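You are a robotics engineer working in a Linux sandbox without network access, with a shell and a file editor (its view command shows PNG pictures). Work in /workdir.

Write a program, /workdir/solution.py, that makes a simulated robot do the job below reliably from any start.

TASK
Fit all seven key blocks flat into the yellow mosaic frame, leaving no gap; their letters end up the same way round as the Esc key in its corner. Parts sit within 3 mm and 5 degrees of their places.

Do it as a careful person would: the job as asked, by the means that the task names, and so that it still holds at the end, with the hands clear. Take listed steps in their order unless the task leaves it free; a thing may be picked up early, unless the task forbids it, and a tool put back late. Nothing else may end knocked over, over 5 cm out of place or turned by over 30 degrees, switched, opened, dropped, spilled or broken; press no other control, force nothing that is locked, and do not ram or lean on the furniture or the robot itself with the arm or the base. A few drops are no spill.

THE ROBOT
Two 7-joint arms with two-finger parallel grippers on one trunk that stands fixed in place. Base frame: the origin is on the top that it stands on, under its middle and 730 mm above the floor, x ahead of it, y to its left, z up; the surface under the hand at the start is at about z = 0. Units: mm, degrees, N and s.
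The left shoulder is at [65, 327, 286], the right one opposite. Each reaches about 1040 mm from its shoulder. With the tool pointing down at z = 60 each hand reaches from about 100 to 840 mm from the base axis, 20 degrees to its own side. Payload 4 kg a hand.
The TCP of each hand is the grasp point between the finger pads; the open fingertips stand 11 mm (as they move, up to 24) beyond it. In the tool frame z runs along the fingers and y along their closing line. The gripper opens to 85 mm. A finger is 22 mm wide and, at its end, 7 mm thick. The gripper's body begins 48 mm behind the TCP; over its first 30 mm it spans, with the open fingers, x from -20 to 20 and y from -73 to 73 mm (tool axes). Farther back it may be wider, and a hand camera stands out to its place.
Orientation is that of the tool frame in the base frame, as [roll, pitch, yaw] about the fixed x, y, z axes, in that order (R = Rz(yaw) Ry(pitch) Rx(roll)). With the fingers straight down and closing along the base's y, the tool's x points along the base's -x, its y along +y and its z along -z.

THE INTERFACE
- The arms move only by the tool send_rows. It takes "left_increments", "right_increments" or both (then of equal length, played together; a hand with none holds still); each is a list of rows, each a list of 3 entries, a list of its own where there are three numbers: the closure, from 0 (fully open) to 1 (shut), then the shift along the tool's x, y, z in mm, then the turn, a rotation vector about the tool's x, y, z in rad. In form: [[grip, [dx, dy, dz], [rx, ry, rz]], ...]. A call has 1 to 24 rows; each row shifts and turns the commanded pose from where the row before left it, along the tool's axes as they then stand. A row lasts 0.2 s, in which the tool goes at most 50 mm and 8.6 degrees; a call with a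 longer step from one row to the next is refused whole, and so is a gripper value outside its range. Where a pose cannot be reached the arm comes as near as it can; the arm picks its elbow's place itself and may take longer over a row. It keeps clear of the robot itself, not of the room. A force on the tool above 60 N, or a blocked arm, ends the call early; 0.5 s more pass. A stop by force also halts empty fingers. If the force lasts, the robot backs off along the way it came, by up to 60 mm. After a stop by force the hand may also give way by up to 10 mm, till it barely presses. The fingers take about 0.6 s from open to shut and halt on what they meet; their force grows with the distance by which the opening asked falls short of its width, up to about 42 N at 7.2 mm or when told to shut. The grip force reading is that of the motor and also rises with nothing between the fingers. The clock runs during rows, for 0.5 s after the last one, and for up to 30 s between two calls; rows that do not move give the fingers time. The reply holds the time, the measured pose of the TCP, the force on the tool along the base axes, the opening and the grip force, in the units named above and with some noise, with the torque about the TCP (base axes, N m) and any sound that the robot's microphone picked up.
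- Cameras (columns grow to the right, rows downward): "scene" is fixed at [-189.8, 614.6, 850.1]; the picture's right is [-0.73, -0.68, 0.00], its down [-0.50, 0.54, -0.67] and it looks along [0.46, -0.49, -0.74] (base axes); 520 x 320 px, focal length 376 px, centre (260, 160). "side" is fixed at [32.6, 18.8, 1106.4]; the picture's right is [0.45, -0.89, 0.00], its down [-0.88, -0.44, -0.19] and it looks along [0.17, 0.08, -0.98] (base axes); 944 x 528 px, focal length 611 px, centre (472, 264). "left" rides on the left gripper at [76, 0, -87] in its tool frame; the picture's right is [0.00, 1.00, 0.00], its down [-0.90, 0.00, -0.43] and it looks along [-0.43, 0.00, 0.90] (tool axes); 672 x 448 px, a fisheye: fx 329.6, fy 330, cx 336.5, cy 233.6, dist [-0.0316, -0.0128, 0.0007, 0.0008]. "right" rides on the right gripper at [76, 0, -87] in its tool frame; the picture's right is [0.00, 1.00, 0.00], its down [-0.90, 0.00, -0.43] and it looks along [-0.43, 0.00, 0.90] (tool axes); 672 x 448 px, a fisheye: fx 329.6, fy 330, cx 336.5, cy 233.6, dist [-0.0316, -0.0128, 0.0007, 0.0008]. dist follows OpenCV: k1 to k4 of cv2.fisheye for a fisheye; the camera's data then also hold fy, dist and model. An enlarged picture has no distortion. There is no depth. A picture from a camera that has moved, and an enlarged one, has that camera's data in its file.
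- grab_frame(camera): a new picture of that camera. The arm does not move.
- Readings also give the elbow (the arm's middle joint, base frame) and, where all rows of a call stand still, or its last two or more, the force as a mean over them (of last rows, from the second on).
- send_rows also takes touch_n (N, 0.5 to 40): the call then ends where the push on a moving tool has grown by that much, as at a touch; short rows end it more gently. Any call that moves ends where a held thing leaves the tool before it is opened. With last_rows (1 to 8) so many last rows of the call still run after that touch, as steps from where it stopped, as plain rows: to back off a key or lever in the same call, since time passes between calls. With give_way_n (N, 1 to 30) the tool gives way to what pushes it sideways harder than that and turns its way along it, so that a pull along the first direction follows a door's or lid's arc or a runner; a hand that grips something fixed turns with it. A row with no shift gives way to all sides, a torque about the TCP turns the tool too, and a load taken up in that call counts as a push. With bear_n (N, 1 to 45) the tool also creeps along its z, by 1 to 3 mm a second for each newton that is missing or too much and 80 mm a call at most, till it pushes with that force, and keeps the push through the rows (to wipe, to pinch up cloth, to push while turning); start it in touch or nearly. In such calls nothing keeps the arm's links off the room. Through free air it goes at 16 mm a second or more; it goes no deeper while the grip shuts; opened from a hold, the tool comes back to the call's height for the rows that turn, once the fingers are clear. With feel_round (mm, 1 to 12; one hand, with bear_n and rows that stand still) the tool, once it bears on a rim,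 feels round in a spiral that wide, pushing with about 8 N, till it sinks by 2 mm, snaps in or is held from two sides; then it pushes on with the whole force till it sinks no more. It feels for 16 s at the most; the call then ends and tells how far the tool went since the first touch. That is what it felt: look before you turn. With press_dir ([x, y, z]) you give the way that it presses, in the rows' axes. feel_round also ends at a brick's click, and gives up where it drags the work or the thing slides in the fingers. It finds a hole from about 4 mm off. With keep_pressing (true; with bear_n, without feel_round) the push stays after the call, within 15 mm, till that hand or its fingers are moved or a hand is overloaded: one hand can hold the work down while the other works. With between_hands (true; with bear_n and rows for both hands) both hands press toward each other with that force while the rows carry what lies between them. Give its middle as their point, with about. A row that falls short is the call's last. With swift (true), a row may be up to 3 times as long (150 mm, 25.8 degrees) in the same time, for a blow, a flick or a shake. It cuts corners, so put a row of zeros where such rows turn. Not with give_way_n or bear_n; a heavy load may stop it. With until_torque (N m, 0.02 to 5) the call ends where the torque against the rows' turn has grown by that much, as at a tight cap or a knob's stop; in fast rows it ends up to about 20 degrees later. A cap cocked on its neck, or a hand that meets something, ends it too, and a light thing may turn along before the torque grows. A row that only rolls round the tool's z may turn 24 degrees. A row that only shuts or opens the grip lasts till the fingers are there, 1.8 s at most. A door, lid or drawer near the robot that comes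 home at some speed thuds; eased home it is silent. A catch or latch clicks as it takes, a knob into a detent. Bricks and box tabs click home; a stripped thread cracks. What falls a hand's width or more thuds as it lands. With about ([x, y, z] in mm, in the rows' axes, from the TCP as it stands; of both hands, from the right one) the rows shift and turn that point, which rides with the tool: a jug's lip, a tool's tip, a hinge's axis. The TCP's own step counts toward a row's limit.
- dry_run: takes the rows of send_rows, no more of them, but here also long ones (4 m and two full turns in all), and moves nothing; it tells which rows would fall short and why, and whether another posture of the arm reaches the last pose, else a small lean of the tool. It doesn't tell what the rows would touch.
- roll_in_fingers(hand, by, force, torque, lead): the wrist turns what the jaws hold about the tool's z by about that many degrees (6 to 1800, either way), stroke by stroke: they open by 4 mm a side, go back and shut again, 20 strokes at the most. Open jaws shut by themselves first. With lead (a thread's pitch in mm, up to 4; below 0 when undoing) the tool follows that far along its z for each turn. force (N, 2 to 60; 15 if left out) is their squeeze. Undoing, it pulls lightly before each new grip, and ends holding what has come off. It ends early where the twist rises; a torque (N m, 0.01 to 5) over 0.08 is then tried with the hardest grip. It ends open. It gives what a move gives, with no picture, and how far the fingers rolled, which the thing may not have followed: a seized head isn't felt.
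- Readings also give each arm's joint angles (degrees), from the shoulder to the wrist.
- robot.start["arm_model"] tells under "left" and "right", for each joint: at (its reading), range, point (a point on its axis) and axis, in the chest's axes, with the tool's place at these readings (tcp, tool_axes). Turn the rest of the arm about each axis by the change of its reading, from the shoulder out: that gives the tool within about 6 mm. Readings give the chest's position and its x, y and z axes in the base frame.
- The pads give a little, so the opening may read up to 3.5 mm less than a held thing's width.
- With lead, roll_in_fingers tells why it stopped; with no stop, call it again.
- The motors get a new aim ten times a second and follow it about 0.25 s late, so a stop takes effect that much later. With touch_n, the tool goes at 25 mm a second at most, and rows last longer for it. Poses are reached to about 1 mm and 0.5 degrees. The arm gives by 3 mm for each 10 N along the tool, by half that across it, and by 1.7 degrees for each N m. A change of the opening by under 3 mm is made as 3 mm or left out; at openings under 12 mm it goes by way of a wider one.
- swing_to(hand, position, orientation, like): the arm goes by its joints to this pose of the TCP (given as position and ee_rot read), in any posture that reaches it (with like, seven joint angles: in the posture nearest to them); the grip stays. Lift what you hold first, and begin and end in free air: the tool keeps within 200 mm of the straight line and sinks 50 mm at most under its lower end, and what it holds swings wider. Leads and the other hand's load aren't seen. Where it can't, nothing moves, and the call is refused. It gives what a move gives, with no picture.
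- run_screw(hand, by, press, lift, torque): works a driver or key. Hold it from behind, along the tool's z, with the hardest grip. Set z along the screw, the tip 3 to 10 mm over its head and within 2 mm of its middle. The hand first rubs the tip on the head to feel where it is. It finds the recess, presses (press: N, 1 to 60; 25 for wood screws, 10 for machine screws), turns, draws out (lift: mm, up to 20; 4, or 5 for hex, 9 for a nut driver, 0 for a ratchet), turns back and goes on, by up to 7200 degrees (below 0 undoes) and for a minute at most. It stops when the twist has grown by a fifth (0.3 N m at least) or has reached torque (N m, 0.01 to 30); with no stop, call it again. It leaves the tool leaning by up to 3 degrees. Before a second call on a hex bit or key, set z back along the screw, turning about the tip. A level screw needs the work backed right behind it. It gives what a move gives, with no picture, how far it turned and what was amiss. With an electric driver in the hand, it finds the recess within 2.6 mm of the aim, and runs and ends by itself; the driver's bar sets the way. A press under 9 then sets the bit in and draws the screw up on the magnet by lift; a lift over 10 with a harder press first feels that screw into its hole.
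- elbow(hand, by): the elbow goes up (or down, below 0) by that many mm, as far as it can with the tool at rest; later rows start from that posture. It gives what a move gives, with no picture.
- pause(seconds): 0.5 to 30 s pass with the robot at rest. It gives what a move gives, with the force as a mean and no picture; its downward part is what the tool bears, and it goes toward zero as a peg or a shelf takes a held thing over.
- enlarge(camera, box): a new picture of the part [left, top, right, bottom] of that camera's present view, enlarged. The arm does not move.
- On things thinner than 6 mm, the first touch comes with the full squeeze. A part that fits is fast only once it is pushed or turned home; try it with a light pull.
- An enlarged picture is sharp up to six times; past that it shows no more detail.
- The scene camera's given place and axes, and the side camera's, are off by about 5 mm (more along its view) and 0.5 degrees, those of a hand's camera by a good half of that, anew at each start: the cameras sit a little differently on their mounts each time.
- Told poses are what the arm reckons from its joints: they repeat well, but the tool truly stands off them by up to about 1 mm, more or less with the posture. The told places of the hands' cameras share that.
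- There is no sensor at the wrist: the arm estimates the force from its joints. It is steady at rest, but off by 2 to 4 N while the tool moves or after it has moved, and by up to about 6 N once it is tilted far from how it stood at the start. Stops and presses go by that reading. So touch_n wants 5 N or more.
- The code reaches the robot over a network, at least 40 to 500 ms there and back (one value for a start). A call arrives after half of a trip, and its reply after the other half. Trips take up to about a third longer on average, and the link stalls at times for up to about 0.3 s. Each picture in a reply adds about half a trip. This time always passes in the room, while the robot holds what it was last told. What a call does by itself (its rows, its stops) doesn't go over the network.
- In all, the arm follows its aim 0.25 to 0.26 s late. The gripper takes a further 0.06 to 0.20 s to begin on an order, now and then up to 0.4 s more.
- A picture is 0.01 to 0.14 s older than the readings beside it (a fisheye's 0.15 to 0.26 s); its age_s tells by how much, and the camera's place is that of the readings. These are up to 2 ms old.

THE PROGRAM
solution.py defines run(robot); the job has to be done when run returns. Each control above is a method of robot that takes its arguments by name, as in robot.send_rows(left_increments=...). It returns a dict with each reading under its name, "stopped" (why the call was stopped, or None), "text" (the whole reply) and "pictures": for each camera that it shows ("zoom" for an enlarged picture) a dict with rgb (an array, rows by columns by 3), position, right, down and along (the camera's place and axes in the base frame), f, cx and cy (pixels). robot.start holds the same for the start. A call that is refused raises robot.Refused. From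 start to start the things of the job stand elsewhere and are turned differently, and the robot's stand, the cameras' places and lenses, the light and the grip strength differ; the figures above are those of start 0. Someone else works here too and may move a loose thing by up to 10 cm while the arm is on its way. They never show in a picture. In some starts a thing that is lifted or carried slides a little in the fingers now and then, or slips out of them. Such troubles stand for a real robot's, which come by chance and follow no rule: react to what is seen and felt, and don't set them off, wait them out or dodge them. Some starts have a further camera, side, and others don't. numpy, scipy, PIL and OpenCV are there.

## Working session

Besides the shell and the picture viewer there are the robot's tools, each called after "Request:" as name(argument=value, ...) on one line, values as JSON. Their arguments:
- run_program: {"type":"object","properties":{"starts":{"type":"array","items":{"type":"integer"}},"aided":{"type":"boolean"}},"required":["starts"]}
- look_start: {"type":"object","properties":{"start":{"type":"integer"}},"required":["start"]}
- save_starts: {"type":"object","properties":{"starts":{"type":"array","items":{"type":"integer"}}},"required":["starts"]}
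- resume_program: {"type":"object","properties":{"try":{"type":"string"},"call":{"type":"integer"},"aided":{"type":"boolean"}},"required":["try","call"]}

Start 0 reads:
clock: 0.0
left_position: [371.3, 270.6, 321.5]
left_ee_rot: [-179.8, 0.0, -180.0]
left_wrist_force: [0.0, 0.0, 0.0]
left_wrist_torque: [0.0, 0.0, 0.0]
left_gripper_width: 85.3
left_grasp_force: 0.1
left_joint angles: [120.6, -35.0, 71.5, 103.9, 32.9, 88.7, 126.4]
left_elbow: [188.9, 528.0, 634.1]
right_position: [451.8, -85.8, 289.6]
right_ee_rot: [180.0, 0.0, -180.0]
right_wrist_force: [0.0, 0.0, 0.0]
right_wrist_torque: [0.0, 0.0, 0.0]
right_gripper_width: 85.3
right_grasp_force: 0.1
right_joint angles: [13.3, 24.6, -28.4, 81.5, 11.7, 76.8, 137.8]
right_elbow: [228.9, -296.1, 670.1]
chest position: [-0.0, 0.2, 285.8]
chest axes: [[1.0, -0.0004, 0.0], [0.0004, 1.0, 0.0], [0.0, 0.0, 1.0]]
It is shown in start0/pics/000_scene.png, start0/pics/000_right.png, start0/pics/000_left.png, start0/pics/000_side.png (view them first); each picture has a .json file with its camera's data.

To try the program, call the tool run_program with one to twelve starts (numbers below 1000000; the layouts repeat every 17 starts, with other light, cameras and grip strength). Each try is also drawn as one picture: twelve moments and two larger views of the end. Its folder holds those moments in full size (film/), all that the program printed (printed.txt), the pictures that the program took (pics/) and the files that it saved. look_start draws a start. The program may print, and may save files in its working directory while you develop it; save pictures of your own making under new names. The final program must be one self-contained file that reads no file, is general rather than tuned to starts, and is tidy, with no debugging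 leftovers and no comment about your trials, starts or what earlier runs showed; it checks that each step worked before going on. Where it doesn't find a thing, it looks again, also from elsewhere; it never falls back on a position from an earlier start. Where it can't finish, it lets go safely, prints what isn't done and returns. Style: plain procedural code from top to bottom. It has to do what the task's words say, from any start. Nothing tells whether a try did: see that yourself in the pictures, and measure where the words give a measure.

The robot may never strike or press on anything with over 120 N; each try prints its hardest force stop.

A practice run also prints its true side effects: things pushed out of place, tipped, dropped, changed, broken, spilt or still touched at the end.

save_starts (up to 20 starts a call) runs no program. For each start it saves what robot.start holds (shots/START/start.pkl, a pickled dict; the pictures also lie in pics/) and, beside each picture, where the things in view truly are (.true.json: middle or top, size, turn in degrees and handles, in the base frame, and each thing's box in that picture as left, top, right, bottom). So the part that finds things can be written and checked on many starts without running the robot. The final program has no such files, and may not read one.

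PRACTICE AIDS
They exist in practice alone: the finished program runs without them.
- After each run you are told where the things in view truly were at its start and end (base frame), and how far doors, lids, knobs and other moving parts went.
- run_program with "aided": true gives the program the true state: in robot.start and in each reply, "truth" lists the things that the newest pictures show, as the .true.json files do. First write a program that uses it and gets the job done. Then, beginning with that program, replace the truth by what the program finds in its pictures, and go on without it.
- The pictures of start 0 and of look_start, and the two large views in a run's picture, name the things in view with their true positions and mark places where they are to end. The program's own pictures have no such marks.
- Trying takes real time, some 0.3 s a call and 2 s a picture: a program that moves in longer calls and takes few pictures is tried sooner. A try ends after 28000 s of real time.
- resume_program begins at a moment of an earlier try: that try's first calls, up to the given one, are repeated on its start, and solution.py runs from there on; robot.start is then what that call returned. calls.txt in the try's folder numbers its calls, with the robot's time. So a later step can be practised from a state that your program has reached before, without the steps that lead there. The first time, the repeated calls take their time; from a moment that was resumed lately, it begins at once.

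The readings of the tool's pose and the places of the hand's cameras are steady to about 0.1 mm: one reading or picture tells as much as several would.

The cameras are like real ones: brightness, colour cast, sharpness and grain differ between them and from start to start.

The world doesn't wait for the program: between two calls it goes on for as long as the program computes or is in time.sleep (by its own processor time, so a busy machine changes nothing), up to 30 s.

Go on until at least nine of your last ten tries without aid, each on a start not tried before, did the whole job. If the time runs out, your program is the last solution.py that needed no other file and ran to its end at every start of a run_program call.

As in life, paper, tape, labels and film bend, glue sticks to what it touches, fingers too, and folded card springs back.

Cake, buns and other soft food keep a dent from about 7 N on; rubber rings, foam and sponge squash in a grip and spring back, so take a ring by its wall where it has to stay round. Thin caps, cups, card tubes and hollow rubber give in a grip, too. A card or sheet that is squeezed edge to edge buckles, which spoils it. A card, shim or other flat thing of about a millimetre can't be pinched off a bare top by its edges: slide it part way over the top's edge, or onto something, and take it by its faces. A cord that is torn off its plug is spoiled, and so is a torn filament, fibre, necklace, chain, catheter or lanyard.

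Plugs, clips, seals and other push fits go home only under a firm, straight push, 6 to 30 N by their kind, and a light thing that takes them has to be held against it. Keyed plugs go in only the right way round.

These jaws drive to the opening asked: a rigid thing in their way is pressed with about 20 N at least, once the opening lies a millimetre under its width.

```bash
cd /workdir; ls -laR . | head -50; cat start0/pics/*.json; nproc; free -g; python3 -V; pip list 2>/dev/null
```

```text
.:
total 16
drwxr-xr-x  4 agent agent 4096 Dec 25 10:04 .
drwxr-xr-x 22 root  root  4096 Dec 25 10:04 ..
drwxr-xr-x  2 agent agent 4096 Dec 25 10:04 pics
drwxr-xr-x  3 agent agent 4096 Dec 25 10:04 start0

./pics:
total 8
drwxr-xr-x 2 agent agent 4096 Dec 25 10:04 .
drwxr-xr-x 4 agent agent 4096 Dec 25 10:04 ..

./start0:
total 12
drwxr-xr-x 3 agent agent 4096 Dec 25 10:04 .
drwxr-xr-x 4 agent agent 4096 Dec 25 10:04 ..
drwxr-xr-x 2 agent agent 4096 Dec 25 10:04 pics

./start0/pics:
total 1736
drwxr-xr-x 2 agent agent   4096 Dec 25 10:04 .
drwxr-xr-x 3 agent agent   4096 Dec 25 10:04 ..
-rw-r--r-- 1 agent agent    270 Jan  1  1970 000_left.json
-rw-r--r-- 1 agent agent 353553 Jan  1  1970 000_left.png
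-rw-r--r-- 1 agent agent    270 Jan  1  1970 000_right.json
-rw-r--r-- 1 agent agent 407783 Jan  1  1970 000_right.png
-rw-r--r-- 1 agent agent    193 Jan  1  1970 000_scene.json
-rw-r--r-- 1 agent agent 266903 Jan  1  1970 000_scene.png
-rw-r--r-- 1 agent agent    191 Jan  1  1970 000_side.json
-rw-r--r-- 1 agent agent 713350 Jan  1  1970 000_side.png
{"position": [294.2, 270.7, 408.0], "right": [0.0015, 1.0, -0.0044], "down": [0.9021, 0.0005, 0.4315], "along": [0.4315, -0.0047, -0.9021], "f": 329.6, "cx": 336.5, "cy": 233.6, "fy": 330.0, "dist": [-0.0316, -0.0128, 0.0007, 0.0008], "model": "fisheye", "age_s": 0.239}{"position": [375.0, -86.6, 376.0], "right": [0.0018, 1.0, -0.001], "down": [0.9023, -0.0012, 0.4313], "along": [0.4313, -0.0016, -0.9023], "f": 329.6, "cx": 336.5, "cy": 233.6, "fy": 330.0, "dist": [-0.0316, -0.0128, 0.0007, 0.0008], "model": "fisheye", "age_s": 0.193}{"position": [-189.8, 614.6, 850.1], "right": [-0.7338, -0.6793, 0.0], "down": [-0.5027, 0.543, -0.6727], "along": [0.457, -0.4936, -0.7399], "f": 376.5, "cx": 260.0, "cy": 160.0, "age_s": 0.1}{"position": [32.6, 18.8, 1106.4], "right": [0.4479, -0.8941, 0.0], "down": [-0.8783, -0.44, -0.1868], "along": [0.167, 0.0837, -0.9824], "f": 611.1, "cx": 472.0, "cy": 264.0, "age_s": 0.099}2
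               total        used        free      shared  buff/cache   available
Mem:               3           0           3           0           0           3
Swap:              0           0           0
Python 3.13.15
```

View /workdir/start0/pics/000_scene.png

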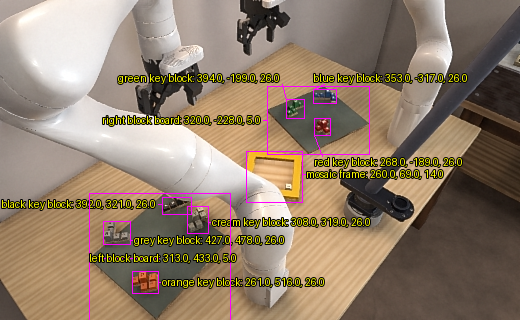

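View /workdir/start0/pics/000_right.png

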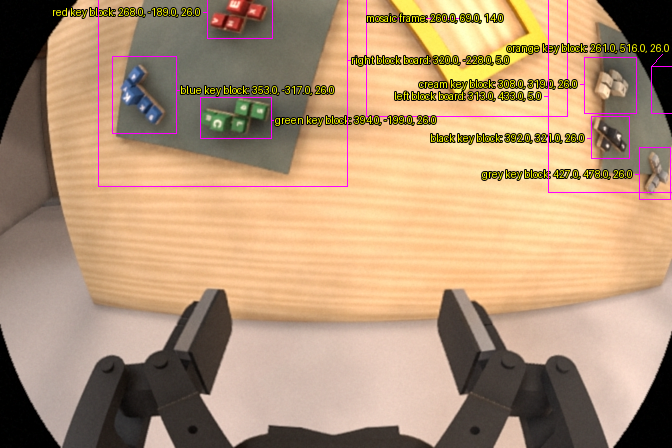

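View /workdir/start0/pics/000_left.png

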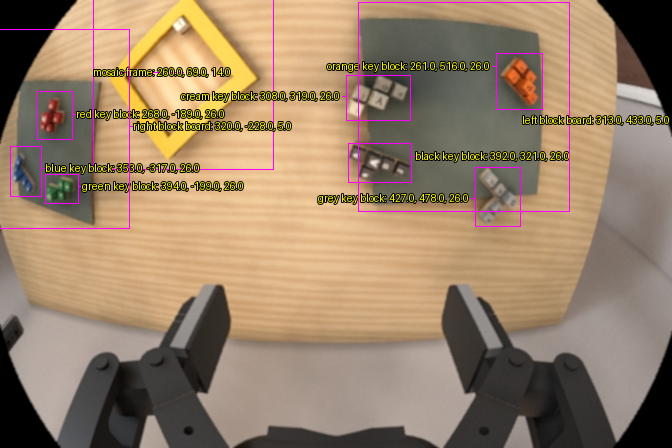

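View /workdir/start0/pics/000_side.png

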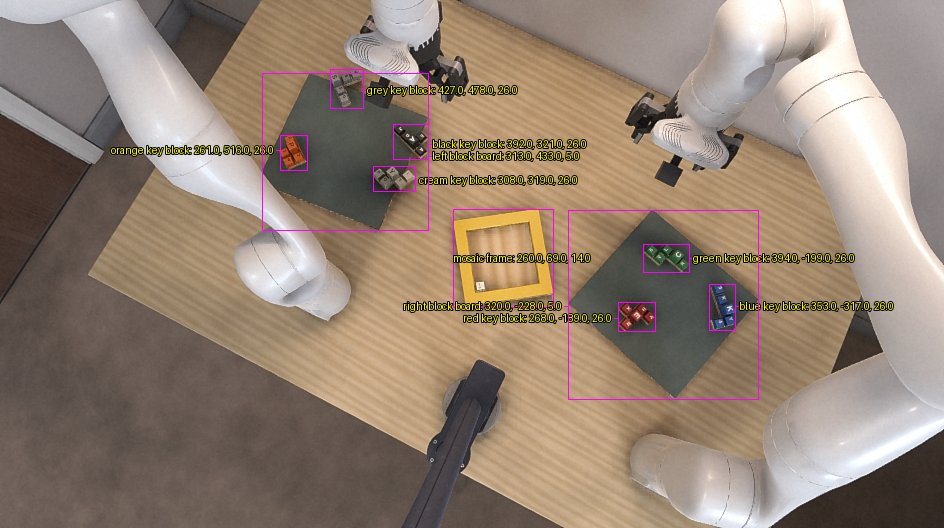

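Request:
save_starts(starts=[0,1,2,3,4,5,6,7,8,9,10,11,12,13,14,15,16])

```text
shots/0: start.pkl, pics/000_scene.true.json, pics/000_right.true.json, pics/000_left.true.json, pics/000_side.true.json
shots/1: start.pkl, pics/000_scene.true.json, pics/000_right.true.json, pics/000_left.true.json, pics/000_side.true.json
shots/2: start.pkl, pics/000_scene.true.json, pics/000_right.true.json, pics/000_left.true.json, pics/000_side.true.json
shots/3: start.pkl, pics/000_scene.true.json, pics/000_right.true.json, pics/000_left.true.json, pics/000_side.true.json
shots/4: start.pkl, pics/000_scene.true.json, pics/000_right.true.json, pics/000_left.true.json, pics/000_side.true.json
shots/5: start.pkl, pics/000_scene.true.json, pics/000_right.true.json, pics/000_left.true.json, pics/000_side.true.json
shots/6: start.pkl, pics/000_scene.true.json, pics/000_right.true.json, pics/000_left.true.json, pics/000_side.true.json
shots/7: start.pkl, pics/000_scene.true.json, pics/000_right.true.json, pics/000_left.true.json, pics/000_side.true.json
shots/8: start.pkl, pics/000_scene.true.json, pics/000_right.true.json, pics/000_left.true.json, pics/000_side.true.json
shots/9: start.pkl, pics/000_scene.true.json, pics/000_right.true.json, pics/000_left.true.json, pics/000_side.true.json
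shots/10: start.pkl, pics/000_scene.true.json, pics/000_right.true.json, pics/000_left.true.json, pics/000_side.true.json
shots/11: start.pkl, pics/000_scene.true.json, pics/000_right.true.json, pics/000_left.true.json, pics/000_side.true.json
shots/12: start.pkl, pics/000_scene.true.json, pics/000_right.true.json, pics/000_left.true.json, pics/000_side.true.json
shots/13: start.pkl, pics/000_scene.true.json, pics/000_right.true.json, pics/000_left.true.json, pics/000_side.true.json
shots/14: start.pkl, pics/000_scene.true.json, pics/000_right.true.json, pics/000_left.true.json, pics/000_side.true.json
shots/15: start.pkl, pics/000_scene.true.json, pics/000_right.true.json, pics/000_left.true.json, pics/000_side.true.json
shots/16: start.pkl, pics/000_scene.true.json, pics/000_right.true.json, pics/000_left.true.json, pics/000_side.true.json
```

```bash
cd /workdir; ls shots/0 shots/0/pics; cat shots/0/pics/000_side.true.json; echo; python3 -c "
import pickle
d=pickle.load(open('shots/0/start.pkl','rb'))
for k,v in d.items():
    if k=='pictures':
        for c,p in v.items(): print(c,{a:(b.shape if hasattr(b,'shape') else b) for a,b in p.items()})
    else: print(k,repr(v))
import cv2,scipy,numpy;print(cv2.__version__,scipy.__version__,numpy.__version__)
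"; for i in $(seq 0 16); do ls shots/$i/pics | tr '\n' ' '; echo; done
```

```text
shots/0:
pics
start.pkl

shots/0/pics:
000_left.json
000_left.png
000_left.true.json
000_right.json
000_right.png
000_right.true.json
000_scene.json
000_scene.png
000_scene.true.json
000_side.json
000_side.png
000_side.true.json
{"time_s": 0.0, "things": [{"name": "mosaic frame", "centre": [260.0, 69.0, 14.0], "size": [159.0, 159.0, 29.0], "yaw": 35.0, "tilt": 0, "foot_top_z": [0.0, 29.0], "box": [453, 209, 553, 307]}, {"name": "blue key block", "centre": [353.0, -317.0, 26.0], "size": [76.0, 38.0, 33.0], "yaw": -138.0, "tilt": 0, "foot_top_z": [9.0, 42.0], "box": [709, 284, 735, 330]}, {"name": "red key block", "centre": [268.0, -189.0, 26.0], "size": [57.0, 57.0, 33.0], "yaw": 160.0, "tilt": 0, "foot_top_z": [9.0, 42.0], "box": [618, 302, 655, 331]}, {"name": "cream key block", "centre": [308.0, 319.0, 26.0], "size": [57.0, 57.0, 33.0], "yaw": -111.0, "tilt": 0, "foot_top_z": [9.0, 42.0], "box": [373, 166, 415, 191]}, {"name": "green key block", "centre": [394.0, -199.0, 26.0], "size": [38.0, 76.0, 33.0], "yaw": -16.0, "tilt": 0, "foot_top_z": [9.0, 42.0], "box": [643, 244, 689, 272]}, {"name": "black key block", "centre": [392.0, 321.0, 26.0], "size": [38.0, 76.0, 33.0], "yaw": 161.0, "tilt": 0, "foot_top_z": [9.0, 42.0], "box": [393, 124, 428, 159]}, {"name": "orange key block", "centre": [261.0, 516.0, 26.0], "size": [57.0, 38.0, 33.0], "yaw": -126.0, "tilt": 0, "foot_top_z": [9.0, 42.0], "box": [280, 135, 307, 170]}, {"name": "grey key block", "centre": [427.0, 478.0, 26.0], "size": [57.0, 57.0, 33.0], "yaw": -129.0, "tilt": 0, "foot_top_z": [9.0, 42.0], "box": [330, 69, 363, 108]}, {"name": "right block board", "centre": [320.0, -228.0, 5.0], "size": [250.0, 240.0, 9.0], "yaw": -106.0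, "tilt": 0, "foot_top_z": [0.0, 9.0], "box": [568, 210, 758, 399]}, {"name": "left block board", "centre": [313.0, 433.0, 5.0], "size": [250.0, 240.0, 9.0], "yaw": -85.0, "tilt": 0, "foot_top_z": [0.0, 9.0], "box": [262, 73, 428, 230]}]}
stopped None
text 'clock: 0.0\nleft_position: [371.3, 270.6, 321.5]\nleft_ee_rot: [-179.8, 0.0, -180.0]\nleft_wrist_force: [0.0, 0.0, 0.0]\nleft_wrist_torque: [0.0, 0.0, 0.0]\nleft_gripper_width: 85.3\nleft_grasp_force: 0.1\nleft_joint angles: [120.6, -35.0, 71.5, 103.9, 32.9, 88.7, 126.4]\nleft_elbow: [188.9, 528.0, 634.1]\nright_position: [451.8, -85.8, 289.6]\nright_ee_rot: [180.0, 0.0, -180.0]\nright_wrist_force: [0.0, 0.0, 0.0]\nright_wrist_torque: [0.0, 0.0, 0.0]\nright_gripper_width: 85.3\nright_grasp_force: 0.1\nright_joint angles: [13.3, 24.6, -28.4, 81.5, 11.7, 76.8, 137.8]\nright_elbow: [228.9, -296.1, 670.1]\nchest position: [-0.0, 0.2, 285.8]\nchest axes: [[1.0, -0.0004, 0.0], [0.0004, 1.0, 0.0], [0.0, 0.0, 1.0]]'
clock 0.0
left_position [371.3, 270.6, 321.5]
left_ee_rot [-179.8, 0.0, -180.0]
left_wrist_force [0.0, 0.0, 0.0]
left_wrist_torque [0.0, 0.0, 0.0]
left_gripper_width 85.3
left_grasp_force 0.1
left_joint angles [120.6, -35.0, 71.5, 103.9, 32.9, 88.7, 126.4]
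left_elbow [188.9, 528.0, 634.1]
right_position [451.8, -85.8, 289.6]
right_ee_rot [180.0, 0.0, -180.0]
right_wrist_force [0.0, 0.0, 0.0]
right_wrist_torque [0.0, 0.0, 0.0]
right_gripper_width 85.3
right_grasp_force 0.1
right_joint angles [13.3, 24.6, -28.4, 81.5, 11.7, 76.8, 137.8]
right_elbow [228.9, -296.1, 670.1]
chest position [-0.0, 0.2, 285.8]
chest axes [[1.0, -0.0004, 0.0], [0.0004, 1.0, 0.0], [0.0, 0.0, 1.0]]
scene {'position': (3,), 'right': (3,), 'down': (3,), 'along': (3,), 'f': 376.5, 'cx': 260.0, 'cy': 160.0, 'age_s': 0.1, 'rgb': (320, 520, 3)}
right {'position': (3,), 'right': (3,), 'down': (3,), 'along': (3,), 'f': 329.6, 'cx': 336.5, 'cy': 233.6, 'fy': 330.0, 'dist': (4,), 'model': 'fisheye', 'age_s': 0.193, 'rgb': (448, 672, 3)}
left {'position': (3,), 'right': (3,), 'down': (3,), 'along': (3,), 'f': 329.6, 'cx': 336.5, 'cy': 233.6, 'fy': 330.0, 'dist': (4,), 'model': 'fisheye', 'age_s': 0.239, 'rgb': (448, 672, 3)}
side {'position': (3,), 'right': (3,), 'down': (3,), 'along': (3,), 'f': 611.1, 'cx': 472.0, 'cy': 264.0, 'age_s': 0.099, 'rgb': (528, 944, 3)}
arm_model {'left': {'at': [120.64, -35.0, 71.52, 103.9, 32.86, 88.66, 126.39], 'range': [[-175.0, 175.0], [-126.0, 126.0], [-175.0, 175.0], [2.0, 145.0], [-175.0, 175.0], [-117.0, 117.0], [-175.0, 175.0]], 'point': [[60.0, 330.0, -128.3], [64.6, 327.3, 0.0], [131.6, 427.8, 172.4], [188.8, 528.4, 348.2], [308.2, 357.5, 347.4], [371.0, 272.1, 345.3], [370.9, 271.4, 177.8]], 'axis': [[0.0, 0.0, -1.0], [0.8604, -0.5096, 0.0], [0.2923, 0.4935, 0.8192], [0.6687, 0.5069, -0.5439], [0.5934, -0.8046, -0.0203], [0.8048, 0.5936, -0.0017], [0.0005, -0.0035, -1.0]], 'slides': [False, False, False, False, False, False, False], 'tcp': [371.0, 270.9, 35.8], 'tool_axes': [[-1.0, -0.0004, -0.0005], [-0.0004, 1.0, -0.0035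], [0.0005, -0.0035, -1.0]]}, 'right': {'at': [13.31, 24.62, -28.39, 81.51, 11.74, 76.8, 137.81], 'range': [[-175.0, 175.0], [-126.0, 126.0], [-175.0, 175.0], [2.0, 145.0], [-175.0, 175.0], [-117.0, 117.0], [-175.0, 175.0]], 'point': [[60.0, -330.0, -128.3], [61.2, -335.2, 0.0], [148.0, -321.3, 191.3], [229.3, -296.3, 383.8], [375.7, -155.2, 337.5], [452.0, -85.8, 313.3], [451.9, -85.6, 145.9]], 'axis': [[0.0, 0.0, 1.0], [-0.2302, 0.9732, 0.0], [-0.4054, -0.0959, -0.9091], [-0.6231, 0.7566, 0.1981], [-0.7214, -0.6539, 0.2282], [-0.6716, 0.7409, 0.0], [-0.0001, -0.0001, 1.0]], 'slides': [False, False, False, False, False, False, False], 'tcp': [451.9, -85.6, 3.8], 'tool_axes': [[-1.0, 0.0, -0.0001], [0.0, 1.0, 0.0001], [0.0001, 0.0001, -1.0]]}}
4.12.0 1.16.1 2.3.5
000_left.json 000_left.png 000_left.true.json 000_right.json 000_right.png 000_right.true.json 000_scene.json 000_scene.png 000_scene.true.json 000_side.json 000_side.png 000_side.true.json 
000_left.json 000_left.png 000_left.true.json 000_right.json 000_right.png 000_right.true.json 000_scene.json 000_scene.png 000_scene.true.json 000_side.json 000_side.png 000_side.true.json 
000_left.json 000_left.png 000_left.true.json 000_right.json 000_right.png 000_right.true.json 000_scene.json 000_scene.png 000_scene.true.json 000_side.json 000_side.png 000_side.true.json 
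000_left.json 000_left.png 000_left.true.json 000_right.json 000_right.png 000_right.true.json 000_scene.json 000_scene.png 000_scene.true.json 000_side.json 000_side.png 000_side.true.json 
000_left.json 000_left.png 000_left.true.json 000_right.json 000_right.png 000_right.true.json 000_scene.json 000_scene.png 000_scene.true.json 000_side.json 000_side.png 000_side.true.json 
000_left.json 000_left.png 000_left.true.json 000_right.json 000_right.png 000_right.true.json 000_scene.json 000_scene.png 000_scene.true.json 000_side.json 000_side.png 000_side.true.json 
000_left.json 000_left.png 000_left.true.json 000_right.json 000_right.png 000_right.true.json 000_scene.json 000_scene.png 000_scene.true.json 000_side.json 000_side.png 000_side.true.json 
000_left.json 000_left.png 000_left.true.json 000_right.json 000_right.png 000_right.true.json 000_scene.json 000_scene.png 000_scene.true.json 000_side.json 000_side.png 000_side.true.json 
000_left.json 000_left.png 000_left.true.json 000_right.json 000_right.png 000_right.true.json 000_scene.json 000_scene.png 000_scene.true.json 000_side.json 000_side.png 000_side.true.json 
000_left.json 000_left.png 000_left.true.json 000_right.json 000_right.png 000_right.true.json 000_scene.json 000_scene.png 000_scene.true.json 000_side.json 000_side.png 000_side.true.json 
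000_left.json 000_left.png 000_left.true.json 000_right.json 000_right.png 000_right.true.json 000_scene.json 000_scene.png 000_scene.true.json 000_side.json 000_side.png 000_side.true.json 
000_left.json 000_left.png 000_left.true.json 000_right.json 000_right.png 000_right.true.json 000_scene.json 000_scene.png 000_scene.true.json 000_side.json 000_side.png 000_side.true.json 
000_left.json 000_left.png 000_left.true.json 000_right.json 000_right.png 000_right.true.json 000_scene.json 000_scene.png 000_scene.true.json 000_side.json 000_side.png 000_side.true.json 
000_left.json 000_left.png 000_left.true.json 000_right.json 000_right.png 000_right.true.json 000_scene.json 000_scene.png 000_scene.true.json 000_side.json 000_side.png 000_side.true.json 
000_left.json 000_left.png 000_left.true.json 000_right.json 000_right.png 000_right.true.json 000_scene.json 000_scene.png 000_scene.true.json 000_side.json 000_side.png 000_side.true.json 
000_left.json 000_left.png 000_left.true.json 000_right.json 000_right.png 000_right.true.json 000_scene.json 000_scene.png 000_scene.true.json 000_side.json 000_side.png 000_side.true.json 
000_left.json 000_left.png 000_left.true.json 000_right.json 000_right.png 000_right.true.json 000_scene.json 000_scene.png 000_scene.true.json 000_side.json 000_side.png 000_side.true.json 
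```

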